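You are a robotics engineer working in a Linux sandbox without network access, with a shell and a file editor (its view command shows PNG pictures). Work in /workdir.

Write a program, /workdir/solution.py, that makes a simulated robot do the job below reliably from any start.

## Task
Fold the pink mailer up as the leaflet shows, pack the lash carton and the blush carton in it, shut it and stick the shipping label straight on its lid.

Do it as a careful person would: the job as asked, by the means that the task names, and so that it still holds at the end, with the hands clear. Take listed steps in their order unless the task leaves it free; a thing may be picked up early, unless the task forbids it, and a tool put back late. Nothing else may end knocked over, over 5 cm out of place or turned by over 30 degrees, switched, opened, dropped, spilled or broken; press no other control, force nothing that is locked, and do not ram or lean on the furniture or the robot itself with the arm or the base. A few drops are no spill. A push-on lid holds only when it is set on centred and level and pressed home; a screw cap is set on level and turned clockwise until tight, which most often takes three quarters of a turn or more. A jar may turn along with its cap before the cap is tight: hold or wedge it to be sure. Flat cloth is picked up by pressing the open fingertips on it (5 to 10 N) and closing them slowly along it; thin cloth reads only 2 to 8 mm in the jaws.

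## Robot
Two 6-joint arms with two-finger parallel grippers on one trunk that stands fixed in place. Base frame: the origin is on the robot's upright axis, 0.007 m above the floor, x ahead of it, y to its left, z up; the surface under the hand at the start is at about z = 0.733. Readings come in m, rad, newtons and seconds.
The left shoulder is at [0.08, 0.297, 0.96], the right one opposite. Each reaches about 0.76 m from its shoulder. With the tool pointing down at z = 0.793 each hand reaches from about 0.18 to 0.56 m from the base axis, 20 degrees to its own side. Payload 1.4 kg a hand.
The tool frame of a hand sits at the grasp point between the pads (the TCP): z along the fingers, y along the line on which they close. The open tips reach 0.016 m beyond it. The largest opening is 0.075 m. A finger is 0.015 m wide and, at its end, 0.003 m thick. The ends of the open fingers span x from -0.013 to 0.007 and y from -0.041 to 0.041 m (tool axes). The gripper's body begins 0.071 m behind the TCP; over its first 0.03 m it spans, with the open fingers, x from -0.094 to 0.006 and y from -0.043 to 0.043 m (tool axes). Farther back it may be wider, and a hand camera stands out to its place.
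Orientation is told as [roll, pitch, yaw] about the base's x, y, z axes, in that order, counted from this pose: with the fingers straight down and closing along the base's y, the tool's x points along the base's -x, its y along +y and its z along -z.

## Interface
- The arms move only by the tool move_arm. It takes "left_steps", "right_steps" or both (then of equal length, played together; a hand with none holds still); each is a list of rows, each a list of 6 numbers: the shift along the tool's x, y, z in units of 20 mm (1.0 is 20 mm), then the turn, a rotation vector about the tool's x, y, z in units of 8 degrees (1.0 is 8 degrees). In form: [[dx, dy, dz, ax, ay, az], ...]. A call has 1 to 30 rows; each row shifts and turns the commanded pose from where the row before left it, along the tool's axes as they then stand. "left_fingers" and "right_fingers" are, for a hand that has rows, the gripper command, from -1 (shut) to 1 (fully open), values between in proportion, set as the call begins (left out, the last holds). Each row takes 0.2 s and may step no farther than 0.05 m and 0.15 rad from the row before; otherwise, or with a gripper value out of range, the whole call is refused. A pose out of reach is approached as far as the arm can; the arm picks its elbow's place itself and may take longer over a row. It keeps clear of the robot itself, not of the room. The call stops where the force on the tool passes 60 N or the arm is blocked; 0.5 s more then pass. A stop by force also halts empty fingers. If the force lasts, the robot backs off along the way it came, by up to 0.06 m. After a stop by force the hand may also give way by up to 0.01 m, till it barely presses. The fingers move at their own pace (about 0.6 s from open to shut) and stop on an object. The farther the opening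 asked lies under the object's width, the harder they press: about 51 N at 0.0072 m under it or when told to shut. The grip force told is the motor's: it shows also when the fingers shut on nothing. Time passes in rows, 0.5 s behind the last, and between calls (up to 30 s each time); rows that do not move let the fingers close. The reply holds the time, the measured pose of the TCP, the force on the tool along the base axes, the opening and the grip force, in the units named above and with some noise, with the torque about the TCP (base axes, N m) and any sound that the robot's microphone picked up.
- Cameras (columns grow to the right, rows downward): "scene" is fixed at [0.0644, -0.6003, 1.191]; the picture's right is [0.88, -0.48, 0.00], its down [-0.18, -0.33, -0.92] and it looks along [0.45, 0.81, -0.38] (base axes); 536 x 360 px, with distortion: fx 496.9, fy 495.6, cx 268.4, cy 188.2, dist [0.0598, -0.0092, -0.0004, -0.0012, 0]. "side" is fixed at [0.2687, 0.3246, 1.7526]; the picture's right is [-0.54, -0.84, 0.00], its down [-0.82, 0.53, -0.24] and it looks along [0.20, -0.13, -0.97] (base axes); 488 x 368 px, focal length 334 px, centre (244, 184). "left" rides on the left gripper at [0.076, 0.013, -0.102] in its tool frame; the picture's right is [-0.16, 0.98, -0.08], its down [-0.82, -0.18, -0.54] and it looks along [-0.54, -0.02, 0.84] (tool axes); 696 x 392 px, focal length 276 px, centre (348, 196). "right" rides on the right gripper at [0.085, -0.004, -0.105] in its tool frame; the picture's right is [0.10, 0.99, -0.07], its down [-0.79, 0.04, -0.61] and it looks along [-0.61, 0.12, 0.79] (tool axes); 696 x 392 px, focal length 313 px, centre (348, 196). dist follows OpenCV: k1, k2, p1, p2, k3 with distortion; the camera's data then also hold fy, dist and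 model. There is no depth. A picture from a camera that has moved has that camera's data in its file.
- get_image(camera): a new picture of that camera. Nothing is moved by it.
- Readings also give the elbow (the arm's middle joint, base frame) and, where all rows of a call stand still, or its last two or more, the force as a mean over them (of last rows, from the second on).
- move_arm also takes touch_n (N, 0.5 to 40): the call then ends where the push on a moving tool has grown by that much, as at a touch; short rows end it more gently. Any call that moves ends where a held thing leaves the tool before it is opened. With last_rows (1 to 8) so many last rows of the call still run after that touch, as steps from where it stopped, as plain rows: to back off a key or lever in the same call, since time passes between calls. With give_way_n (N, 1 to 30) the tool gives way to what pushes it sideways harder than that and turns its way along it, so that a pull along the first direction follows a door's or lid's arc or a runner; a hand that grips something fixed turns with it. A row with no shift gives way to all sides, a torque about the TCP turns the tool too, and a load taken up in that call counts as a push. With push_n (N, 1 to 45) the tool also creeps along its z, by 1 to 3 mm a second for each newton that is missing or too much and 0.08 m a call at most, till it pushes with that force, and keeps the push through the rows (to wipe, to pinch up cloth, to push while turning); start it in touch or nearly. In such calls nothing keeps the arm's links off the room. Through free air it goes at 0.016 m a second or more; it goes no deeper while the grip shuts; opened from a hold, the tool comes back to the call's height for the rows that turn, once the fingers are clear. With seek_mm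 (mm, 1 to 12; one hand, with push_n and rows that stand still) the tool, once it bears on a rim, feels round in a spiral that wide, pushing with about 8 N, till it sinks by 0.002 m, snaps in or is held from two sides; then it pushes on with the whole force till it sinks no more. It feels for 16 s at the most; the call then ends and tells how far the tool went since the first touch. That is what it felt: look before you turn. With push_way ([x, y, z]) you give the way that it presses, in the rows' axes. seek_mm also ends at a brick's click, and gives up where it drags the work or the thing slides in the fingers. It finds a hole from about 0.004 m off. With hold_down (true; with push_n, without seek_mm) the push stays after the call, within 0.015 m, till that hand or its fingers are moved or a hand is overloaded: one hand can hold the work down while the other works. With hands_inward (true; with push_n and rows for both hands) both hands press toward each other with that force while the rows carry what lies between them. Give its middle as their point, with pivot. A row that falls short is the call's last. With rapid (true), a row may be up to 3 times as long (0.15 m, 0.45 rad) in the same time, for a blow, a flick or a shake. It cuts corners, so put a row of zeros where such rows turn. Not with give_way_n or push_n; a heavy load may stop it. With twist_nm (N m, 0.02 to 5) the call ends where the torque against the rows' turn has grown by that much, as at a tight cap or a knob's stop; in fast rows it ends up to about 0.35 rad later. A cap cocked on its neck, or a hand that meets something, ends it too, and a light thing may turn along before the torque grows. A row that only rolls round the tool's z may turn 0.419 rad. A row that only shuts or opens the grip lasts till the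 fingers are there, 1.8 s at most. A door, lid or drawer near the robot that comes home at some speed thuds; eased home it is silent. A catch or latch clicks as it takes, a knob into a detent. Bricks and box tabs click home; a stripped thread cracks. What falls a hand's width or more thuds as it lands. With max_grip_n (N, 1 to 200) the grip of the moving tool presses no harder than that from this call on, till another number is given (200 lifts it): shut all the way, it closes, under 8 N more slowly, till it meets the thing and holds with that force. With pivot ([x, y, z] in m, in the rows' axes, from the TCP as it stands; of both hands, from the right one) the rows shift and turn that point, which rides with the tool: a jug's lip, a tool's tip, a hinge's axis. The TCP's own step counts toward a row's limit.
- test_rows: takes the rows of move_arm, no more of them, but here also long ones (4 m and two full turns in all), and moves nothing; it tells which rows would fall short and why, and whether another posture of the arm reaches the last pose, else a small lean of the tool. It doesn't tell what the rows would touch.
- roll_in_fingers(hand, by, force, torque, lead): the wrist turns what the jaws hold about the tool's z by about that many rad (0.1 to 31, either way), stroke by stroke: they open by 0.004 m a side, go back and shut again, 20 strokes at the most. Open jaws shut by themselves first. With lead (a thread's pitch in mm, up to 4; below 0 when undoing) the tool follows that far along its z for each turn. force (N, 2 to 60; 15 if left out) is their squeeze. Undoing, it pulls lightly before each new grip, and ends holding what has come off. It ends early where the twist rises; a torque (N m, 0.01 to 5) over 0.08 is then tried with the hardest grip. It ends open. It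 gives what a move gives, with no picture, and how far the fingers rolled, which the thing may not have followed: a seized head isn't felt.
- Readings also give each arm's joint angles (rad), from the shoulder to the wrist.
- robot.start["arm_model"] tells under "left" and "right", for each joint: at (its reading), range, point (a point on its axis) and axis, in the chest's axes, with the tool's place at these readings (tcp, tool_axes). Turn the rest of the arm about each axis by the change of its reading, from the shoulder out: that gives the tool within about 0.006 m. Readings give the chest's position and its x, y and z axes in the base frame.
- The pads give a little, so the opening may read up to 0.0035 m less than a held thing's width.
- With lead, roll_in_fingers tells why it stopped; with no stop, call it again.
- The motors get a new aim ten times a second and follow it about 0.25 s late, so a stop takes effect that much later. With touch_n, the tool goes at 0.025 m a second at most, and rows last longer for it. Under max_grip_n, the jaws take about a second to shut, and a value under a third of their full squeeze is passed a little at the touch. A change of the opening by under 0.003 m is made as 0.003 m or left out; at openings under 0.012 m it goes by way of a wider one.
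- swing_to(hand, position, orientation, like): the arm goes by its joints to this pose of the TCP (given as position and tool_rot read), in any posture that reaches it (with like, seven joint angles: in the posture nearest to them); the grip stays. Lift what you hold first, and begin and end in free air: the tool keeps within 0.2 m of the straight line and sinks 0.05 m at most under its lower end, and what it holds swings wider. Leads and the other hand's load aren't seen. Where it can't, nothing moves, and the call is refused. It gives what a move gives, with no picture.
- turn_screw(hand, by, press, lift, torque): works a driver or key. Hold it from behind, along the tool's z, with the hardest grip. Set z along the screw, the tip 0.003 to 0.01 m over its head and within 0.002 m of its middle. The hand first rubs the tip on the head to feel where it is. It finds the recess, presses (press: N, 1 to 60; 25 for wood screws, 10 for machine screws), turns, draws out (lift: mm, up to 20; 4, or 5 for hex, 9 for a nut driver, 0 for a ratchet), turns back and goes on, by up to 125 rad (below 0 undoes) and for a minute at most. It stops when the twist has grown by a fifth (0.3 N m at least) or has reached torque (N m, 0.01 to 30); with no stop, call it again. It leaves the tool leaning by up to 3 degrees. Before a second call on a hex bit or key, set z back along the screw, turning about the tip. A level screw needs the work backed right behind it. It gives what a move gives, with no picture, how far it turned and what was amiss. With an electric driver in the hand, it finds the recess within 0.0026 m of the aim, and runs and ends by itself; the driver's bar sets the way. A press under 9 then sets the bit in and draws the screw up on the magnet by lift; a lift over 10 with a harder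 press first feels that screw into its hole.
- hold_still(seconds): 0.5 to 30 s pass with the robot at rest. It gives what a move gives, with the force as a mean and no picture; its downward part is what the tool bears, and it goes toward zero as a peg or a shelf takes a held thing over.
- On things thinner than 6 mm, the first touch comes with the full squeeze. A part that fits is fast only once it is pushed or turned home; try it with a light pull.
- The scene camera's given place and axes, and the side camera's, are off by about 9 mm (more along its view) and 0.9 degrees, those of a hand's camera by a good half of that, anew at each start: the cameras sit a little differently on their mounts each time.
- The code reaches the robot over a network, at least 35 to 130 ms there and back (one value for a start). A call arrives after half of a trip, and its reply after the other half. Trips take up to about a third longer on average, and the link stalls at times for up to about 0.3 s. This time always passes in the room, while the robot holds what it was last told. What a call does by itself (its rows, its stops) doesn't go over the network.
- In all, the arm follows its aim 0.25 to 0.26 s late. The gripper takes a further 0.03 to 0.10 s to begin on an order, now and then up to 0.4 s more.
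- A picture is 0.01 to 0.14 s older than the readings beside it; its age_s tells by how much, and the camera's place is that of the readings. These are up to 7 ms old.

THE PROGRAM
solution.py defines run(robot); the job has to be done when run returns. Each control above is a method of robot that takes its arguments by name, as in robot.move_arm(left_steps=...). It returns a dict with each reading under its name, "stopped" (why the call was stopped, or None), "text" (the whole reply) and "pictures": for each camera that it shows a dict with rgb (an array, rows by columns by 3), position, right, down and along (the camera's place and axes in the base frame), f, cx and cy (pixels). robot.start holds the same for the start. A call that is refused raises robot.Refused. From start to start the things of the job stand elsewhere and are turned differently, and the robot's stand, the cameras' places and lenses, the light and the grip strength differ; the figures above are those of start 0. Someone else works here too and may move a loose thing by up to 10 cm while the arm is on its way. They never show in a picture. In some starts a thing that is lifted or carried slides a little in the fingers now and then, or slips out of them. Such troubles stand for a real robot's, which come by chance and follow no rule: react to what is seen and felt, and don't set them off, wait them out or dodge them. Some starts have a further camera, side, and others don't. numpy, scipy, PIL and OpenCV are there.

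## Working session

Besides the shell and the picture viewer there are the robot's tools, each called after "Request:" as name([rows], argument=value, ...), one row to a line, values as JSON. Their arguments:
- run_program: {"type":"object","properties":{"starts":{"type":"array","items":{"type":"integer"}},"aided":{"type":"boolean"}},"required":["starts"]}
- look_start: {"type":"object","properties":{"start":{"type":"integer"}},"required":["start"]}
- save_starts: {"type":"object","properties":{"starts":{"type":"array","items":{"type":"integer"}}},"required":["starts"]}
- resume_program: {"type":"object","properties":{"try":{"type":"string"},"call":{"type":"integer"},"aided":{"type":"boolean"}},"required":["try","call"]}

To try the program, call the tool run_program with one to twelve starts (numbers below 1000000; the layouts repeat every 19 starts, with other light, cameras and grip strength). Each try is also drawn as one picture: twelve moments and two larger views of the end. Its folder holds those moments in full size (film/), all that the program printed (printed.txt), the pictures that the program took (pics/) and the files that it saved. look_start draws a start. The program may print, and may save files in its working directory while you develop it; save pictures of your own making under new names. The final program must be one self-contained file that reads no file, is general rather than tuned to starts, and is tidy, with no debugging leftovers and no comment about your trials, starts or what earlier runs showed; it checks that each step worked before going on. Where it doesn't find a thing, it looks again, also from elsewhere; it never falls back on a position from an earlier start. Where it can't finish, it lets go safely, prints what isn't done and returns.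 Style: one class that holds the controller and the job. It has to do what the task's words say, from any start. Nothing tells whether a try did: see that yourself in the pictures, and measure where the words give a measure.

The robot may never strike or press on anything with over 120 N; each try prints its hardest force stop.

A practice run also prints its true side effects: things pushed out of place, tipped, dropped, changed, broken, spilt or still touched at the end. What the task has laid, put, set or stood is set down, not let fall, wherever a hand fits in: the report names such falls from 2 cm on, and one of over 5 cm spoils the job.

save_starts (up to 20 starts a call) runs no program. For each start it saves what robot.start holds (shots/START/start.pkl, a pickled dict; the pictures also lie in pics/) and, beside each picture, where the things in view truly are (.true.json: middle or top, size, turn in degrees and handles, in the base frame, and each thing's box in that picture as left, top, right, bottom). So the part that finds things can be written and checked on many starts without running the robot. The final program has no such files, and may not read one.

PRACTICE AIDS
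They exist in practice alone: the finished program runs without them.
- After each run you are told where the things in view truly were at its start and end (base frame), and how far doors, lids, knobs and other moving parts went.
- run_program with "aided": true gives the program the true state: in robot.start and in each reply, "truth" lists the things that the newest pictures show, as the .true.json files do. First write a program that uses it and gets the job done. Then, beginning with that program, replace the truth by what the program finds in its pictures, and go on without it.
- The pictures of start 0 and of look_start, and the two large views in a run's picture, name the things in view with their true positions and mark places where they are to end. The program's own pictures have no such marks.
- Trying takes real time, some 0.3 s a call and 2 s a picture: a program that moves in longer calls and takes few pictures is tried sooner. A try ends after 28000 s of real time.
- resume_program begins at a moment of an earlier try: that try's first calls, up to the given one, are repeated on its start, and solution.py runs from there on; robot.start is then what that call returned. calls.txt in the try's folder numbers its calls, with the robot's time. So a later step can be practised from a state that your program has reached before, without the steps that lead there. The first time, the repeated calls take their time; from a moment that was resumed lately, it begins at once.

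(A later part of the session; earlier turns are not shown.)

View /workdir/v/a.png

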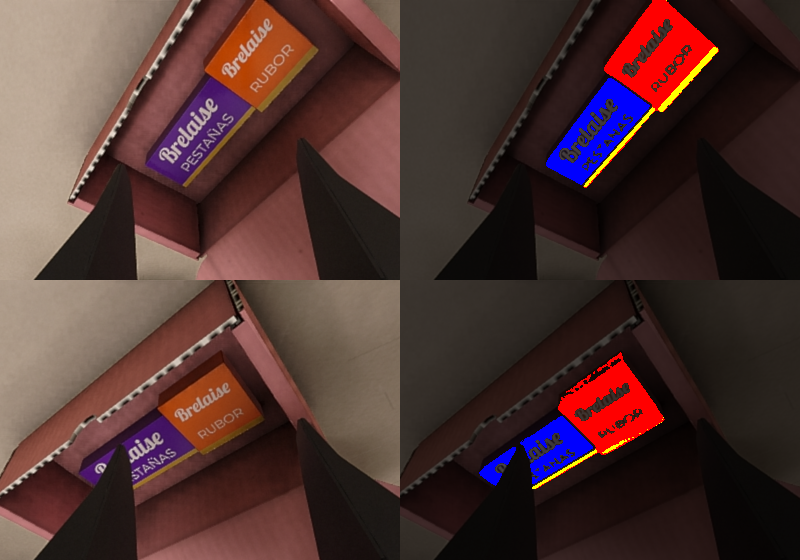

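```bash
cd /workdir && wc -l src/*.py && cat src/b_core.py
```

```text
   421 src/a_head.py
   169 src/b_core.py
   142 src/c_calib.py
   188 src/c_see.py
   118 src/c_track.py
   122 src/d_plan.py
   316 src/e_fold.py
    72 src/f_lid.py
   139 src/f_pack.py
    54 src/g_label.py
   164 src/h_job.py
     4 src/z_run.py
  1909 total
class MailerJob:
    """The controller of both arms and the job that they do."""

    def __init__(self, robot):
        self.robot = robot
        self.reading = robot.start
        self.aim = {hand: self.read_tool(hand) for hand in SIDE}
        self.errors = {hand: np.zeros(12) for hand in SIDE}
        self.trim = {hand: np.zeros(6) for hand in SIDE}
        self.goal = {hand: (self.aim[hand] @ pose(TIP), SLACK) for hand in SIDE}
        self.load = {hand: SLACK for hand in SIDE}
        pictures = robot.start["pictures"]
        self.mount = {hand: invert(self.aim[hand]) @ camera_pose(pictures[hand]) for hand in SIDE}
        self.fixed_eye = {name: camera_pose(pictures[name]) for name in pictures if name not in SIDE}
        self.table = 740.0
        self.middle = 0.0
        self.box = self.held = pose((400, 0, self.table))
        self.label = self.corner = None
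        self.cartons, self.places, self.way_back = {}, {}, {}
        self.rolled, self.adrift = set(), set()
        self.angles = dict.fromkeys(PANELS, 0.0)
        self.heard = []
        self.colours, self.unhidden = {}, {}

    # ---------------------------------------------------------------- readings

    def read_tool(self, hand):
        rot = Rotation.from_euler("xyz", self.reading[hand + "_tool_rot"]).as_matrix() @ DOWN
        return pose(1000 * np.asarray(self.reading[hand + "_position"]), rot)

    def read_joints(self, hand):
        return arm_joints(hand, self.read_tool(hand))[0]

    def tool(self, hand):
        joints = self.read_joints(hand)
        if self.goal[hand][1].any():
            joints -= GIVE * (arm_joints(hand, self.aim[hand])[0] - self.trim[hand] - joints)
        return true_tool(hand, joints, self.errors[hand])

    def tip(self, hand):
        """The pose of the point midway between the fingertips."""
        return self.tool(hand) @ pose(TIP)

    def opening(self, hand):
        return 1000 * self.reading[hand + "_gripper_width"]

    def force(self, hand):
        return np.asarray(self.reading[hand + "_wrist_force"], float)

    def look(self, camera):
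        view = dict(self.robot.get_image(camera=camera)["pictures"][camera], name=camera)
        if camera in SIDE:
            view.update(joints=self.read_joints(camera), eye=self.tool(camera) @ self.mount[camera])
        else:
            view.update(eye=self.fixed_eye[camera])
        return view

    # ---------------------------------------------------------------- motion

    def motor_joints(self, hand, tip):
        """The joint readings at which the fingertips truly have this pose."""
        wanted = tip @ pose(-TIP)
        target = arm_joints(hand, wanted)[0]
        joints = target
        for _ in range(2):
            joints = joints + target - arm_joints(hand, true_tool(hand, joints, self.errors[hand]))[0]
        return joints

    def command(self, hand, tip, push):
        """The tool pose to ask for, so that the soft arm has its fingertips at tip while they push with push."""
        possible = within_reach(hand, tip, self.read_joints(hand))
        gap = invert(tip) @ possible
        if np.linalg.norm(gap[:3, 3]) > 10 or np.linalg.norm(to_rotvec(gap[:3, :3])) > 0.5:
            raise RuntimeError(f"the {hand} hand can't reach {tip[:3, 3].round()}")
        bent(self, hand, gap)
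        joints = self.motor_joints(hand, possible)
        frames = arm_frames(hand, joints)
        strain = joint_torques(frames, tip[:3, 3], *push) * (1 + GIVE) / STIFFNESS
        lead = np.linalg.norm((arm_frames(hand, joints + strain)[6] - frames[6])[:3, 3])
        joints += self.trim[hand] + strain * MOST_LEAD / max(lead, MOST_LEAD)
        frames = arm_frames(hand, np.clip(joints, LOW + 0.04, HIGH - 0.04))
        return pose((max(0, -body_gap(frames)), 0, 0)) @ frames[6]

    def braced(self, hand, tip, push):
        """The path point at which a hand that holds the mailer down meets the other hand's sideways push."""
        here, force = self.goal[hand][0], -0.8 * push[0] * [1, 1, 0]
        twist = np.cross((tip - here)[:3, 3], force) * [0, 0, self.opening(hand) > 1]
        return here, self.load[hand] + [force, twist]

    def move(self, fingers=None, speed=150, squeeze=None, **paths):
        """Takes the hands together through lists of (fingertip pose, push), at most at speed in mm/s.

        A hand that has no list and holds the mailer down pushes back against the other.
        """
        self.load.update({hand: path[-1][1] for hand, path in paths.items()})
        for hand in set(SIDE) - set(paths):
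            if self.load[hand][0, 2] < 0.1 - HOLD and self.goal[hand][0][2, 3] < self.table + 60:
                paths[hand] = [self.braced(hand, *point) for point in paths[OTHER[hand]]]
        stops = {hand: [] for hand in paths}
        for index in range(max(map(len, paths.values()))):
            goals = {hand: path[min(index, len(path) - 1)] for hand, path in paths.items()}
            count = 1
            for hand, (tip, push) in goals.items():
                step = invert(self.goal[hand][0]) @ tip
                count = max(count, np.linalg.norm(step[:3, 3]) / (0.2 * speed),
                            np.linalg.norm(to_rotvec(step[:3, :3])) / 0.125,
                            np.linalg.norm(push[0] - self.goal[hand][1][0]) / 6)
            count = int(np.ceil(count))
            for hand, (tip, push) in goals.items():
                start, load = self.goal[hand]
                stops[hand] += [self.command(hand, on_the_way(hand, start, tip, i / count), load + (push - load) * i / count)
                                for i in range(1, count + 1)]
                self.goal[hand] = (tip, push)
        options = {hand + "_fingers": width / 37.5 - 1 for hand, width in (fingers or {}).items()}
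        self.send(stops, options if squeeze is None else dict(options, max_grip_n=squeeze))

    def send(self, stops, options):
        """Turns commanded tool poses into rows and plays them; a call that ends as the jaws' load gives way goes on."""
        rows, served = {hand: [] for hand in stops}, []
        for index, aims in enumerate(zip(*stops.values())):
            steps = [invert(self.aim[hand]) @ aim for hand, aim in zip(stops, aims)]
            count = int(max(max(np.linalg.norm(s[:3, 3]) / 48, np.linalg.norm(to_rotvec(s[:3, :3])) / 0.147)
                            for s in steps)) + 1
            served += [index] * count
            for hand, aim, step in zip(stops, aims, steps):
                spin = to_rotvec(step[:3, :3]) / count
                rows[hand] += [np.r_[from_rotvec(-i * spin) @ step[:3, 3] / count / 20, spin / (8 * DEG)].tolist()
                               for i in range(count)]
                self.aim[hand] = aim
        for first in range(0, len(served), 30):
            self.note(self.robot.move_arm(**{h + "_steps": r[first:first + 30] for h, r in rows.items()}, **options))
            why = self.reading["stopped"] or ("out of reach" if "out of reach" in self.reading["text"] else None)
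            if why:
                self.aim.update({hand: self.read_tool(hand) for hand in stops})
                self.adrift |= set(stops)
                slip = re.search(r"row (\d+).*left the tool", why)
                if slip:
                    index = served[first + int(slip[1]) - 1]
                    return self.send({hand: aims[index:] for hand, aims in stops.items()}, options)
                for hand in stops:
                    self.goal[hand], self.trim[hand], self.load[hand] = (self.tip(hand), SLACK), np.zeros(6), SLACK
                raise RuntimeError(f"a move fell short ({why})")

    def anchor(self, hand):
        """In free air, brings the arm's own command back in step with the aim; a stop leaves them apart."""
        place, rot = self.aim[hand][:3, 3] / 1000, Rotation.from_matrix(self.aim[hand][:3, :3] @ DOWN).as_euler("xyz")
        with suppress(self.robot.Refused):
            self.note(self.robot.swing_to(hand=hand, position=place.tolist(), orientation=rot.tolist(),
                                          like=list(self.reading[hand + "_joint angles"])))
            self.adrift.remove(hand)

    def note(self, reply):
        self.reading = reply
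        self.heard += [line for line in reply["text"].splitlines() if "click" in line or "thud" in line]

    def clicked(self):
        return any("click" in sound for sound in self.heard)

    def settle(self, *hands, within=1.0):
        """In free air, corrects the commands for what friction and weight keep the hands from their goals."""
        for _ in range(3):
            off = [h for h in hands if np.linalg.norm(self.tip(h)[:3, 3] - self.goal[h][0][:3, 3]) > within]
            if not off:
                break
            for hand in off:
                miss = self.motor_joints(hand, self.goal[hand][0]) - self.read_joints(hand)
                self.trim[hand] = np.clip(self.trim[hand] + 0.8 * miss, -0.04, 0.04)
            self.move(**{hand: [self.goal[hand]] for hand in off})
```

```bash
cd /workdir && cat src/e_fold.py
```

```text
    # ---------------------------------------------------------------- path points on the mailer

    def near(self, hand, place, along, camera=(0, -1, 0), push=(0, 0, 0), pad=(0, 0, 0), on=BASE, at=None):
        """A path point in the mailer's frame, given for the left hand and mirrored for the right.

        pad leads from place to the middle of the jaws; on is a panel's frame that carries it all along.
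        """
        mirror = np.diag([SIDE[hand], 1, 1])
        flip = mirror @ on[:3, :3]
        rot = aimed(flip @ along, flip @ camera)
        shift = rot[:, 1] * np.sign(rot[:, 1] @ flip @ pad) * np.linalg.norm(pad)
        return spot(self.box, mirror @ carry(on, place) + shift, rot, mirror @ push, None if at is None else mirror @ at)

    def panel(self, name, **angles):
        """A panel's frame in the mailer's, with some creases at other angles; wing stands for the left wing."""
        return folded({**self.angles, **angles, "left wing": angles.get("wing", 0)})[name]

    def place_of(self, hand):
        """Where a hand's fingertips are in the mailer's frame, mirrored for the right hand."""
        return carry(invert(self.box), self.tip(hand)[:3, 3]) * [SIDE[hand], 1, 1]

    def lag(self, hand):
        """How far a hand's fingertips are from their goal, along the base's axes."""
        return (self.tip(hand) - self.goal[hand][0])[:3, 3]

    def shifted(self, hand, by):
        """The path point, without a push, that lies by so much (mailer's axes, mirrored) from the hand's goal."""
        return pose(self.box[:3, :3] @ (np.array([SIDE[hand], 1, 1]) * by)) @ self.goal[hand][0], SLACK

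    def rise(self, hand, height=110):
        """Path points that take the load off a hand and raise it clear of the walls."""
        return [self.shifted(hand, (0, 0, 0)), self.shifted(hand, (0, -10, max(0, height - self.place_of(hand)[2])))]

    def on_floor(self, z, press=0):
        return self.near("right", (0, 26, z), slant(32, 2), slant(90, -192), (0, 0, -press))

    def hold_floor(self):
        """Presses the mailer's floor on the table with the right hand's shut fingers."""
        self.move(fingers={"right": 0}, speed=200, right=[self.on_floor(z) for z in (60, 10, 4)] + [self.on_floor(4, 25)]); status(self, "hold", "right")

    def let_go(self, hand, back, width=30):
        """Takes the load off a hand, opens it to width and draws it back."""
        if self.load[hand].any():
            self.move(**{hand: [self.shifted(hand, (0, 0, 0))]})
        self.move(fingers={hand: width}, **{hand: [self.shifted(hand, by) for by in ((0, 0, 0), (0, 0, 0), back)]})

    def grip(self, hand, force=200):
        """Shuts the jaws where they are; gives the width of what they hold."""
        for _ in range(3):
            self.move(fingers={hand: 0}, squeeze=force, **{hand: [self.goal[hand]] * (2 if force > 50 else 4)})
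            if self.reading[hand + "_finger_force"] > 1.2:
                break
        return self.opening(hand)

    def grip_card(self, hand, name):
        require(1 < self.grip(hand) < 12, f"the {hand} hand missed the {name}")

    # ---------------------------------------------------------------- folding the tray

    def by_edge(self, hand, crease, y, pitch=0.0):
        """Gives a function for path points on arcs about the crease of a side panel that lies flat."""
        def arc(radius, angle, lean, inward=0, lift=0, pad=0, z=0):
            c, s = np.cos(angle * DEG), np.sin(angle * DEG)
            return self.near(hand, (crease - radius * c, y, z + radius * s), slant(lean, 0) + [0, pitch, 0], pad=(pad, 0, 0),
                             push=(inward * c + lift * s, 0, lift * c - inward * s))
        return arc

    def prise(self, hand, arc, length, push, top=46):
        """Bends a flat side panel up by its cut edge, so that it stays ajar."""
        self.move(fingers={hand: 0}, speed=200, **{hand: [arc(length + 8, 0, 3, z=z) for z in (60, 8)]})
        path = [arc(length + 8, 0, 3, 0, -4)] * 2 + [arc(length + 4, 0, 3, 3, -4), arc(length, 0, 3, push + 0.5, -4), arc(length, 0, 3, push, -1)]
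        path += [arc(length, a, 3 - 0.4 * a, push, 1.6 * min(1, a / 13)) for a in np.array([0, 0.1, 0.25, 0.5, 0.75, 1]) * top]
        self.move(speed=100, **{hand: path})
        status(self, "V", hand)
        self.move(fingers={hand: 0}, **{hand: [arc(length + 2, top - 6, -10), arc(length + 20, top - 16, 5)]})

    def pinch(self, hand, arc, length, depth=26):
        """Gets a finger under a panel that is ajar and pinches it."""
        self.move(fingers={hand: 30}, **{hand: [arc(length + 20, 16, 35, pad=15), arc(length + 12, 0, 48, pad=15, z=10)]})
        status(self, "before", hand)
        self.move(speed=60, **{hand: [arc(length - 10, 0, 48, 1, 0, 15, z=9)]})
        status(self, "in", hand)
        self.move(speed=80, **{hand: [arc(length - 14, 28, 48, 2, 1, 15), arc(length - depth, 42, 48, 1, 1, 15)]})
        status(self, "under", hand)
        self.move(fingers={hand: 0}, squeeze=200, speed=40, **{hand: [arc(length - depth, 42, 48)]})
        status(self, "grip", hand)
        return self.opening(hand) > 1

    def on_front_wall(self, hand, angle, push=(0, 0, 0), back=0, lift=0, x=-45, lean=30, draw=1 / 3, at=None):
        """The path point at which a hand has the front wall between its jaws."""
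        along = slant(90, 90 - lean)
        return self.near(hand, (x, -82.5, CARD / 2) - back * along, along, (-1, 0, 0), push,
                         on=pose((0, -lift * draw, lift)) @ folded({"front": angle})["front"], at=at)

    def on_wing(self, wall, lid=0, push=(0, 0, 0), depth=0, lift=0, tilt=0, dip=30, rake=11, gap=0, at=None):
        """The path point at which the left hand has the lid's wing between its jaws, the floor tilted about its front edge."""
        frame = pose((0, -56.5 - lift / 3, lift), turn(0, tilt * DEG)) @ pose((0, 56.5, 0))
        frame = frame @ folded({"back": wall - tilt, "lid": lid})["lid"]
        along = turn(1, rake * DEG) @ slant(90, -dip)
        return self.near("left", (-96, 184, CARD / 2) + depth * along, along, (0, -1, 0), push, (0, 0, gap / 2), frame, at)

    def take_ear(self, wall, pitch):
        """Pinches a wall's left ear; gives a function for path points that swing the wall."""
        way = PANELS[wall][1][1]
        for push in (5.8, 7, 8, 7):
            self.prise("left", self.by_edge("left", -95, 82 * way), 52, push)
            if self.pinch("left", self.by_edge("left", -95, 90 * way, pitch), 52):
                break
            self.let_go("left", (-40, 0, 50))
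            self.locate(["left"], {f"left {wall} ear": 0})
        else:
            raise RuntimeError(f"the {wall} wall's ear could not be pinched")
        grasp = invert(self.box) @ self.tip("left")

        def point(angle, push=(0, 0, 0), back=0):
            tip = folded({wall: angle})[wall] @ grasp @ pose((0, 0, -back))
            return spot(self.box, tip[:3, 3], tip[:3, :3], push)
        return point

    def bend_back_wall(self, target):
        """Bends the back wall up a little by its left ear, and draws the blank by that ear to a pose."""
        self.hold_floor()
        ear = self.take_ear("back", -0.2)
        self.move(left=[ear(15, (0, -0.5, 2)), ear(35, (0, -1, 1.5)), ear(58, (0, -1, 1)), ear(58, (0, 0, -3))]); status(self, 58, "left"); snap(self, "l")
        self.move(left=[ear(30, (0, 0, -1))])
        self.move(speed=200, right=[self.on_floor(4), self.on_floor(60)]); status(self, "free", "left")
        self.box = target
        self.move(speed=120, left=[ear(30)], right=[self.on_floor(60)])
        trim = self.trim["left"]
        self.settle("left", within=3); status(self, "drawn", "left")
        self.hold_floor()
        self.trim["left"] = trim
        self.move(fingers={"left": 26}, left=[ear(30, back=back) for back in (0, 0, 0, 50)]); status(self, "off", "left")

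    def raise_front_wall(self):
        """Pulls the front wall up by its left ear and takes it over with the right hand."""
        if not self.load["right"].any():
            self.hold_floor()
        ear = self.take_ear("front", 0.45)
        self.move(left=[ear(15, (0, 0.5, 2)), ear(32, (0, 1, 1.5)), ear(52, (0, 1, 1)), ear(52, (0, 0, -3))]); status(self, 50, "left")
        self.move(fingers={"right": 34}, speed=200, right=self.rise("right", 80) + [self.on_front_wall("right", 56, back=66)]); status(self, "over", "left")
        self.move(speed=100, right=[self.on_front_wall("right", 50, back=55), self.on_front_wall("right", 50)]); snap(self, "f")
        self.grip_card("right", "front wall"); status(self, "pinch", "right")
        self.move(fingers={"left": 26}, left=[ear(50, back=back) for back in (0, 0, 0, 50)]); status(self, "off", "left")

    def take_front_wall(self, hand, point):
        """Pinches the front wall once it stands up; point gives the hand's path points for how far back it is."""
        self.move(fingers={hand: 42}, speed=200, **{hand: [self.aside(hand), point(back=66)]})
        self.move(**{hand: [point()]})
        self.grip_card(hand, "front wall"); status(self, "grip", hand)

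    def crease_front_wall(self):
        """Bends the front wall well beyond upright with the right hand, so that it stays up."""
        wall = lambda angle, press=0: self.on_front_wall("right", angle, (0, 0, -press), at=(-30, -15, 0))
        self.move(right=[wall(70, 6)] + [wall(130, 6)] * 4, left=[self.shifted("left", (-30, 0, 20))]); status(self, "bent", "right"); snap(self, "r t")
        self.move(right=[wall(90, 2), wall(64)])

    def raise_back_wall(self):
        """Swings the blank up by a wing of its lid, pinches that wing and creases the back wall between both hands."""
        wall = lambda *a, **k: self.on_front_wall("right", *a, **k)
        low = lambda x, y, z: self.near("left", (x, y, z), slant(53, 5), pad=(0, 0, 36))
        swing = [(46, 5, 8, 36, -4, 27, 24, 0), (50, 10, 22, 55, 10, 22, 6, 0), (54, 15, 37, 74, 22, 15, 6, 15), (56, 15, 48, 90, 30, 11, 6, 15)]
        self.box = self.box @ pose((0, -30, 0))
        way = [low(-190, 170, 70), low(-175, 185, 14), low(-96, 190, 14)]
        if self.angles["back"] > 38:
            way, swing = [self.on_wing(self.angles["back"], self.angles["lid"], depth=depth, dip=10, rake=22) for depth in (-70, 0)], []
        self.move(fingers={"left": 72}, speed=200, right=[wall(46)], left=[self.shifted("left", (-20, 0, 40))] + way[:-1]); status(self, "by", "left")
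        self.move(speed=100, left=way[-1:]); status(self, "in", "left")
        for front, lift, tilt, angle, dip, rake, gap, away in swing:
            self.box, pull = self.box @ pose((0, away, 0)), 1.3 * slant(180 + angle, 90)
            self.move(fingers={"left": gap + 3}, left=[self.on_wing(angle, 0, pull, 0, lift, tilt, dip, rake, gap)],
                      right=[wall(front, 0.3 * pull, lift=lift)]); status(self, "swung", "left", "right")
        self.grip_card("left", "lid's wing"); status(self, "lid", "left", "right")
        depth = self.place_of("left")[0] + 96 + self.place_of("right")[0] + 45

        def bend(*steps):
            paths = {"left": [], "right": []}
            for front, lift, tilt, angle, lid, pull, press in steps:
                push = np.array([0, -pull, -press])
                at = (-25, 20, 70 + lift + 1.5 * tilt) if lift else carry(folded({"back": angle})["back"], (-70, 112, 0))
                paths["left"].append(self.on_wing(angle, lid, push, depth, lift, tilt, at=at))
                paths["right"].append(wall(front, -push, lift=lift, at=at) if lift else wall(front, (0, pull, -3), at=(-70, -56.5, 0)))
            self.move(**paths); status(self, f"bend {steps[-1][3:]}", "left", "right"); snap(self, "l")

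        bend((62, 25, 30, 96, 0, 4.5, 2.5), (66, 38, 10, 104, 0, 5.5, 3.5), (60, 48, -14, 126, -4, 10, 6))
        bend((60, 12, 0, 140, -14, 11, 7))
        bend((60, 0, 0, 142, -22, 8, 13), (62, 0, 0, 142, -42, 4, 18))
        bend((62, 0, 0, 148, -50, 2, 28))
        for _ in range(7):
            height = self.lag("left")[2]
            self.note(self.robot.hold_still(seconds=7)); status(self, "held", "left", "right")
            if height - 1.5 < self.lag("left")[2] < -10:
                break
        bend((62, 0, 0, 135, -45, 0, 7), (62, 0, 0, 100, -26, 0.5, 0))
        self.move(fingers={"left": 40}, left=[self.on_wing(94, -24, depth=depth - out) for out in (0, 0, 60)]); status(self, "off", "left")

    def holding(self, hand, angle, press=0, lift=0, back=0):
        """The path point at which a hand holds the mailer by its front wall."""
        x, lean, short = (-32, 44, 24) if hand in self.rolled else (-40, 40, 6)
        tip, push = self.on_front_wall(hand, angle, (0, 0, -press), back + short, lift, x, lean, 0, (-25, -48, 0))
        return self.held @ invert(self.box) @ tip, push

    def upright(self):
        """The angle at which the front wall is held; leaning in, it would be in the way of the first inner wall."""
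        return 89.5 if self.rolled else 86.5

    def hold_front_wall(self, hand, target=None):
        """Pinches the front wall, takes the mailer to a pose and presses it on the table with that wall upright."""
        angle, self.held = self.angles["front"], self.box
        self.take_front_wall(hand, partial(self.holding, hand, angle))
        if target is not None:
            up, self.box, self.held = self.holding(hand, angle - 5, lift=8), target, target
            self.move(**{hand: [up] + [self.holding(hand, angle - 5, lift=8)] * 2})
        self.move(speed=80, **{hand: [self.holding(hand, angle, 2), self.holding(hand, self.upright(), HOLD)]}); status(self, "hold", hand)
        require(self.opening(hand) > 1, "the front wall slipped out of the jaws")
        self.angles["front"] = self.upright()

    def leave_front_wall(self, hand):
        self.let_go(hand, (-30, 0, 55), 34)
        self.move(speed=200, **{hand: [self.aside(hand)]})

    def fold_ear(self, hand, wall):
        way, name = 1 if wall == "back" else -1, f"left {wall} ear"
        keys = ((self.angles[wall], 46, -10, -72), (88, 49, 50, -42), (88, 48, 84, -97), (85, 51, 87, -87)) if way > 0 else (
            (self.angles[wall], 45, 50, -150), (86, 45, 35, -140), (84, 40, 18, -128), (80, 34, 5, -120))

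        def point(angle, pull=0, gap=4, up=0, radius=39):
            tilt, lean, heading, camera = (np.interp(angle, (0, 55, 95, 140), values) for values in zip(*keys))
            frame = folded({wall: tilt, name: angle})[name]
            return self.near(hand, carry(frame, (-95 - radius, way * (76 + 7 * way), -gap)) + [0, 0, up], slant(lean, heading), slant(90, camera), frame[:3, :3] @ [pull / 4, 0, pull])
        start = min(40, self.angles[f"{hand} {wall} ear"])
        self.move(fingers={hand: 0}, speed=200, **{hand: [point(0, 0, 5, 60, 90), point(min(0, start), 0, 19 + 5 * way, 6, 72), point(start, 0, 19 + 5 * way, 4)]}); status(self, "at", hand)
        self.move(speed=100, **{hand: [point(a, 0.6 + a / 50) for a in (15, 35, 55, 75, 95)]}); status(self, 90, hand)
        self.move(speed=100, **{hand: [point(120, 2.8)] + [point(150, 3.2)] * 3}); status(self, 140, hand); snap(self, "t")
        self.move(**{hand: [point(125, 1), point(100, up=8), point(75, up=14), point(60, gap=14, up=16)]}); status(self, "off", hand)
        self.move(**{hand: [self.shifted(hand, (-70, 0, 30))]})

    def on_strip(self, hand, outer, ridge, radius, lean, pull=0, gap=0, z=-3, pitch=0.55):
        frame = folded({"left outer": outer, "left top": ridge / 2, "left inner": ridge / 2})["left inner"]
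        return self.near(hand, carry(frame, (-168 - radius, -12, z)), slant(lean, 0) + [0, pitch, 0], push=frame[:3, :3] @ [0, 0, pull], pad=(-gap / 2, 0, 0))

    def right_back_wall(self, hand):
        """Pulls the back wall upright by the ear that is folded in."""
        ear = carry(folded({"left back ear": self.angles[hand + " back ear"]})["left back ear"], (-128, 88, CARD / 2))

        def point(wall, back=0, *push):
            return self.near(hand, ear - back * along, along, (0, 0, 1), *push, on=self.panel("back", back=wall))

        along, wall = unit((0.1, -1, -0.6)), self.angles["back"]
        self.move(fingers={hand: 34}, speed=200, **{hand: [point(wall, back) for back in (60, 45, 0)]}); status(self, "astride", hand)
        self.grip(hand, 10)
        self.move(**{hand: [point(100, 0, (0, -0.7, -2))] * 3}); status(self, "pulled", hand)
        self.move(fingers={hand: 34}, **{hand: [point(96, back) for back in (0, 0, 60)]})

    def lift_side(self, hand):
        """Takes a side's strip between the jaws while the other hand lifts the mailer, and bends it up at its foot."""
        def point(outer, ridge, lift=0, pull=0, gap=0, back=0):
            frame, along = folded({"left outer": outer, "left top": ridge / 2, "left inner": ridge / 2})["left inner"], unit((1, 0.6, 0))
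            return self.near(hand, (-205, -12, CARD / 2) - back * along, along, push=frame[:3, :3] @ [-pull, 0, lift], pad=(0, 0, gap / 2), on=frame)
        low = lambda x, z: self.near(hand, (x, -12, z), slant(50, 0) + [0, 0.6, 0], pad=(0, 0, 33))
        other = OTHER[hand]
        lifted = partial(self.holding, other, 90 if self.rolled else 44, 0)
        self.move(fingers={hand: 66}, speed=200, **{hand: [low(-255, 80), low(-250, 10)]}); status(self, "by", hand)
        self.move(**{other: [lifted(42)]})
        self.move(**{other: [lifted(42 - np.clip(self.lag(other)[2], -12, 0))]}); status(self, "lifted", other); snap(self, "F")
        self.move(speed=100, **{hand: [low(-200, 10)]}); status(self, "at", hand)
        self.move(speed=80, **{other: [lifted(0), self.holding(other, self.upright(), HOLD)]})
        self.move(fingers={hand: 0}, squeeze=200, **{hand: [point(10, 28, 1, 1, 50), point(16, 24, 2, 1, 20), point(22, 18, 3, 1)]}); status(self, "pinch", hand, other)
        self.move(**{hand: [point(a, r, 3.5, 1.5) for a, r in ((36, 10), (55, 5), (75, 3), (92, 3), (92, 3), (92, 3))]}); status(self, "up", hand, other); snap(self, "f")
        self.move(**{hand: [point(70, 0, 1), point(50, 0)]})
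        self.move(fingers={hand: 30}, **{hand: [point(50, 0, back=back) for back in (0, 0, 45)]}); status(self, "off", hand, other)

    def roll_side(self, hand):
        """Stands a side's outer wall up and bends the strip over the ears, so that it ends between the open jaws."""
        point = partial(self.on_strip, hand)
        outer, ridge = self.angles[f"{hand} outer"], self.angles[f"{hand} top"] + self.angles[f"{hand} inner"]
        if ridge > 75:
            ridge, lean = max(100, ridge), lambda angle: 15 + 0.6 * (90 - angle)
            self.move(fingers={hand: 62}, **{hand: [point(outer, ridge, 38, lean(outer), 0, 62, z) for z in (-60, -20, -3)]}); status(self, "astride", hand)
            self.move(fingers={hand: 48}, speed=60, **{hand: [point(a, ridge, 38, lean(a), 1, 42) for a in np.linspace(outer, 92, 6)]}); status(self, "up", hand)
            return
        self.move(fingers={hand: 0}, **{hand: [point(outer, ridge, 85, 40, z=-22), point(outer, ridge, 33, 46, z=-18)]}); status(self, "under", hand)
        self.move(**{hand: [point(a, ridge + 4, 33, 46 - (a - 55) * 0.75, (a - 45) / 25) for a in (62, 76, 90)]}); status(self, "up", hand); snap(self, "f")
        self.move(fingers={hand: 64}, **{hand: [point(90, ridge + 12, 37, 18, 1.8, g) for g in (10, 37, 64)]}); status(self, "open", hand)
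        self.move(**{hand: [point(90, max(a, ridge + 12), 42, 18, 4, 64) for a in (30, 55)]}); status(self, 55, hand)
        self.move(fingers={hand: 58}, **{hand: [point(90, a, 38, 8, 4, 58) for a in (80, 105)]}); status(self, 105, hand); snap(self, "f")

    def lock_side(self, hand, above=False):
        """Squeezes a side's inner wall against the outer one, rocking to lift its tabs over the floor, and presses them in."""
        def astride(z, gap, press, y=2, pitch=0.7, lean=0):
            return self.near(hand, (-100 + gap / 2, y, z), (lean, pitch, -1), push=(0, 0, -press), at=(-95, -25, 63) if press > 10 else None)

        if above:
            self.move(fingers={hand: 44}, **{hand: [astride(90, 24, 0, -25), astride(18, 24, 0, -2)]})
        else:
            for gap, z, press in ((48, 39, 5), (38, 26, 5), (29, 17, 1)):
                self.move(fingers={hand: gap}, squeeze=200, **{hand: [astride(z, gap, press, 12 - gap / 2, 0.8 - gap / 200)]}); status(self, gap, hand)
        require(self.lag(hand)[2] < 22, "the jaws did not get astride the side wall")
        rocking = [astride(18, 24 - 14 * share, -1, -2, 0.66, 0.13 * np.sin(np.pi * share)) for share in np.linspace(-0.2, 1.1, 14).clip(0, 1)]
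        for squeeze in (24, 36, 200, 200):
            if self.opening(hand) > 13:
                self.move(fingers={hand: 0}, squeeze=squeeze, **{hand: rocking}); status(self, f"soft {squeeze}", hand)
        if 6 < self.opening(hand) < 13:
            for width, squeeze, press in ((0, 7, 14), (0, 200, 12), (0, 7, 14), (12.5, 7, 16), (12.5, 7, 22)):
                if not self.clicked():
                    self.move(fingers={hand: width}, squeeze=squeeze, **{hand: [astride(12, 10, p) for p in (2, 2, 4, press, press, press, 2)]}); status(self, f"pressed {press}", hand)
        self.move(**{hand: [astride(14, 10, 0)]})
        self.let_go(hand, (0, -20, 90), 40)

    def press_ridge(self, hand):
        """Presses the tabs of a rolled side home."""
        point = lambda z, press=0: self.near(hand, (-89, -8, z), (0.08, 0.45, -1), (-1, 0, 0), (0, 0, -press))
        self.move(fingers={hand: 0}, speed=200, **{hand: [self.aside(hand), point(90), point(74)]})
        for press in (6, 15, 25):
            self.move(**{hand: [point(66, press)] * 2}); status(self, press, hand)
        self.move(speed=200, **{hand: [point(68), point(100), self.aside(hand)]}); status(self, "off")
```

```bash
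cd /workdir && cat src/h_job.py && cat dev/e30.py && cat x.sh y.sh g.sh last.sh m.sh b.sh
```

```text
    # ---------------------------------------------------------------- the job, stage by stage

    def survey(self):
        self.look_round(self.calibrate())
        self.find_label()
        self.plan_places(); dprint({k: v[:2, 3].round().tolist() for k, v in self.places.items()}, self.corner[:2, 3])

    def lay_out(self):
        self.clear_room()
        self.locate(SIDE)
        self.bring_blank()

    def raise_walls(self):
        angles = self.angles
        if max(angles["front"], angles["back"]) < 12:
            self.bring_blank()
            self.bend_back_wall(self.places["walls"])
            self.locate(["left"], {"back": 22, "left back ear": 22})
            require(angles["back"] >= 12, "the back wall stayed flat")
        if angles["front"] < 20:
            self.raise_front_wall()
        else:
            self.take_front_wall("right", partial(self.on_front_wall, "right", max(40, angles["front"])))
        self.crease_front_wall()
        self.raise_back_wall()
        self.leave_front_wall("right")
        self.locate(SIDE, {"front": 61, "back": 90, "lid": -32, "left back ear": -41, "right back ear": -41, "left front ear": 16})
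        require(angles["front"] > 40 and angles["back"] > 70, "a wall sprang back too far")

    def build_side(self, hand):
        angles, outer, inner = self.angles, hand + " outer", hand + " inner"
        self.hold_front_wall(OTHER[hand], self.places[hand])
        self.locate([hand])
        self.heard = []
        if angles[outer] < 75:
            for wall in ("back", "front") * 3:
                if angles[f"{hand} {wall} ear"] < 50:
                    self.fold_ear(hand, wall)
                    self.locate([hand], {f"{hand} {wall} ear": 85})
            require(min(angles[hand + " back ear"], angles[hand + " front ear"]) >= 50, "an ear sprang back too far")
            if angles[outer] < 28:
                if not self.rolled:
                    self.right_back_wall(hand)
                self.lift_side(hand)
                self.locate([hand], {outer: 44})
                require(angles[outer] >= 28, "the outer wall stayed down")
            self.roll_side(hand)
            self.lock_side(hand)
        for tries in range(3):
            self.locate([hand], {outer: 90, inner: 86})
            require(angles[outer] >= 75, "the inner wall did not lock")
            self.press_ridge(hand)
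            if self.clicked() or tries == 2:
                break
            self.lock_side(hand, above=True)
        self.leave_front_wall(OTHER[hand])
        self.locate(SIDE, {outer: 90, inner: 90})
        require(angles[outer] >= 75, "the side came open again")
        loose = set(self.loose_creases()) | {hand + " top"}
        self.rolled.add(hand)
        angles.update(dict.fromkeys(loose - set(self.loose_creases()), 90))

    def pack(self):
        self.move(right=[self.near("right", (-260, -80, 150), slant(20, 25), slant(90, -120))])
        shifts = dict.fromkeys(CARTONS, 0)
        for _ in range(12):
            juts = self.look_into_tray()
            name = next((name for name in CARTONS if juts.get(name, np.inf) > 5 + 1.5 * shifts[name]), None)
            if name is None:
                return self.locate(SIDE)
            if name in juts:
                self.shift_carton(name)
                shifts[name] += 1
            else:
                self.bring_carton(name)
        raise RuntimeError("a carton is not in its place in the tray")

    def bend_flaps(self, hand):
        """Folds the lid's wing on a hand's side; the right hand then creases the tuck flap too."""
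        angles, wing = self.angles, hand + " wing"
        self.hold_front_wall(OTHER[hand], self.places["lid"] if hand == "left" else None)
        self.locate([hand])
        if angles[wing] < 40:
            self.turn_wing(hand)
        for _ in range(3):
            if angles[wing] < 83:
                self.fold_wing(hand)
                self.locate([hand], {wing: 85})
        require(angles[wing] >= 83, "the wing sprang back too far")
        if hand == "right":
            self.fold_tuck(hand)
        self.leave_front_wall(OTHER[hand])
        self.locate(SIDE, {"lid": 0, "tuck": 44} if hand == "right" else ())
        require(hand == "left" or angles["tuck"] > 25, "the tuck flap sprang back too far")

    def shut(self):
        if self.angles["lid"] < 25:
            self.shut_lid("left")
            self.angles["tuck"] = 90
            self.locate(SIDE, {"lid": 90})
        if 68 < self.angles["lid"] <= 86:
            self.move(speed=100, left=[self.on_top(0, -35, *step) for step in ((60,), (0,), (0, 12), (0, 12), (0, 12), (0,), (60,))])
            self.locate(SIDE, {"lid": 90})
        require(self.angles["lid"] > 84, "the lid is not home")

    def stick_label(self):
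        if not self.label_on_lid():
            self.lay_label(*self.take_label())
            require(self.label_on_lid(), "the label does not lie straight on the lid")

    def label_on_lid(self):
        views = self.look_from(left=self.on_top(25, 0, 70))
        label = self.trace_label(views, self.box @ pose((0, 0, LID_TOP)), hidden=-99); cartons(self); dprint('on lid', label is not None and ((invert(self.box) @ label)[:2, 3], wrap(yaw_of(label) - yaw_of(self.box)) / DEG))
        self.move(speed=220, left=[self.stand_by("left")])
        return label is not None and abs(wrap(yaw_of(label) - yaw_of(self.box))) < 8 * DEG

    def back_off(self):
        """Puts back what a hand carries, lets go of the mailer and takes both hands clear."""
        for hand in sorted(SIDE, key=lambda name: -self.load[name][0, 2]):
            with suppress(RuntimeError):
                if hand in self.way_back:
                    self.move(speed=100, **{hand: self.rise(hand, 90) + self.way_back.pop(hand)})
            with suppress(RuntimeError):
                here = self.tip(hand)
                self.move(fingers={hand: min(75, self.opening(hand) + 30)}, **{hand: [(here, SLACK)] * 3})
                self.move(**{hand: [(here @ pose((0, 0, -45)), SLACK)]})
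            with suppress(RuntimeError):
                self.move(**{hand: self.rise(hand)})
            with suppress(RuntimeError):
                self.move(**{hand: [self.stand_by(hand)]})

    def stages(self):
        return {"finding the things": self.survey,
                "laying the blank out": self.lay_out,
                "raising the front and back walls": self.raise_walls,
                "folding the right side": partial(self.build_side, "right"),
                "folding the left side": partial(self.build_side, "left"),
                "packing the cartons": self.pack,
                "folding the left wing": partial(self.bend_flaps, "left"),
                "folding the right wing and the tuck flap": partial(self.bend_flaps, "right"),
                "shutting the lid": self.shut,
                "sticking the label on": self.stick_label}

    def attempt(self, name, stage):
        """Does a stage; after a trouble it backs off, sees how things stand and tries again. Tells whether it worked."""
        for tries in range(4):
            try:
                if tries and self.places:
                    self.locate(SIDE, self.angles)
                stage()
                return True
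            except (RuntimeError, self.robot.Refused) as trouble:
                print(f"Trouble while {name}: {trouble}."); troubled(self)
                self.back_off()
        return False

    def work(self):
        stages = self.stages()
        for index, (name, stage) in enumerate(stages.items()):
            if not self.attempt(name, stage):
                print("Not done: " + ", ".join(list(stages)[index:]) + ".")
                return
        print("The mailer is folded, packed, shut and labelled.")
CORNER={1:(257,559,4),2:(385,634,-12),3:(213,540,9),6:(375,487,-11),8:(197,513,14),12:(463,549,-15),17:(404,635,-11),18:(397,494,-10)}
def fake(j):
    rng=np.random.default_rng(int(j.robot.opt.get('seed',0))); nz=O('noise',0)
    def fc(self,n):
        F=true_pose(self,n+' carton'); F[2,3]=self.table; self.look_from(left=self.pointing('left',F[:3,3],95)); self.cartons[n]=F,np.array(self.robot.T[n+' carton']['size'][:2])*1e3; return self.cartons[n]
    def mc(self,view,n,about):
        F=true_pose(self,n+' carton'); F[2,3]=about[2,3]; return F,self.cartons[n][1]
    def fm(self,views,names,widely=False):
        self.look('scene'); self.box=gauge(self)@true_box(self.robot.T)@level_pose(*rng.normal(0,1.7*nz,2),0,rng.normal(0,1.3*nz)*DEG); self.box[2,3]=self.table; A=true_angles(self.robot.T)
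        if max(abs(A[k]-self.angles[k]) for k in self.loose_creases() if k not in names or k=='tuck')>40: names=self.loose_creases()
        self.angles.update({k:A[k]+rng.normal(0,3*nz) for k in names})
        for h in SIDE:
            if h+' inner' in names: self.angles[h+' top']=self.angles[h+' inner']=(A[h+' top']+A[h+' inner'])/2
        return 0.
    M=MailerJob; M.find_carton=fc; M.measure_carton=mc; M.fit_mailer=fm; M.evidence=lambda s,v:v; M.find_label=lambda s:s.look_from(right=s.pointing('right',s.label[:3,3],80))
    j.colours={}
    if j.corner is None:
        j.label=true_pose(j,'shipping label'); j.middle=np.clip(j.box[1,3],-100,100); x,y,a=CORNER.get(int(j.robot.opt.get('n',9)),(200,680,0)); j.corner=level_pose(x,y,j.table,a*DEG)
        for n in CARTONS: F=true_pose(j,n+' carton'); F[2,3]=j.table; j.cartons[n]=F,np.array(j.robot.T[n+' carton']['size'][:2])*1e3
        j.plan_places()
TAGS='cal placed walls rside lside packed wing1 tuck shut label'.split()
def experiment(j,tag):
    if j.robot.rep: fake(j); tag=tag or 'cal'
    todo=list(zip(TAGS,j.stages().items()))[:9 if j.robot.rep else 10]
    for t,(name,f) in todo[TAGS.index(tag)+1 if tag else 0:][:int(j.robot.opt.get('k',K))]:
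        if not j.attempt(name,f): return dprint('FAILED',t)
        if 'pink mailer' in j.robot.T: gauge(j)
        keep(j,t)
    dprint('DONE',t)
LOWB=[]
#!/bin/bash
# x.sh run from to : log lines between two call numbers
awk -v a=$2 -v b=$3 '/^\[/{n=substr($1,2)+0} n>=a&&n<=b' /workdir/runs/$1/out.txt | grep -vE "\] seen|\[.stops so far: .*. *\]$" | sed -E "s/ F\[[^]]*\]//g; s/^\[([0-9]+) [0-9.]+\]/\1/; s/ (${H:-lbe|lfe|llw|l})=-?[0-9]+//g; s/\[ /[/g" | tr -s ' ' | cut -c1-${W:-150}
#!/bin/bash
sed -E "s/ F\[[^]]*\]//g; s/^\[([0-9]+) ([0-9.]+)\]/\1${T:+ \\2}/; s/ (${H:-lbe|lfe|rbe|rfe|liw|low|lwt|riw|row|rwt|bw|fw})=-?[0-9]+//g; s/\[ /[/g; s/-0([] ])/0\1/g" | tr -s ' ' | cut -c1-${W:-150}
#!/bin/bash
sed -E "s, \\| .*,," | grep -E "^##|seen|TROUBLE|FAILED|DONE|Error|took|lash |blush |slip|on lid|==${1:+|$1}" | grep -v "^$" | sed -E 's/ F\[[^]]*\]//g; s/ \| .*//; s/ [rl](be|fe|iw|ow|wt)=(8[6-9]|9[0-4])//g' | tr -s ' ' | cut -c1-${W:-170} | sed -z 's/\n== state/ ==/g'
#!/bin/bash
cd /workdir; n=$(ls runs | tail -1 | cut -d_ -f1); for d in runs/${n}_*; do echo "## $d"; cat $d/out.txt; done; date
#!/bin/bash
cd /workdir; ./build.sh dev/e30.py && python3 rep.py "$@" | sed 's/[LR].tip>floor:[12].//; s/box. *-*0 -*0 -*0. -*0//' | cut -c1-400
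#!/bin/bash
# b.sh K : dev build that runs K steps
cd /workdir; K=$1 ./build.sh dev/e30.py
```

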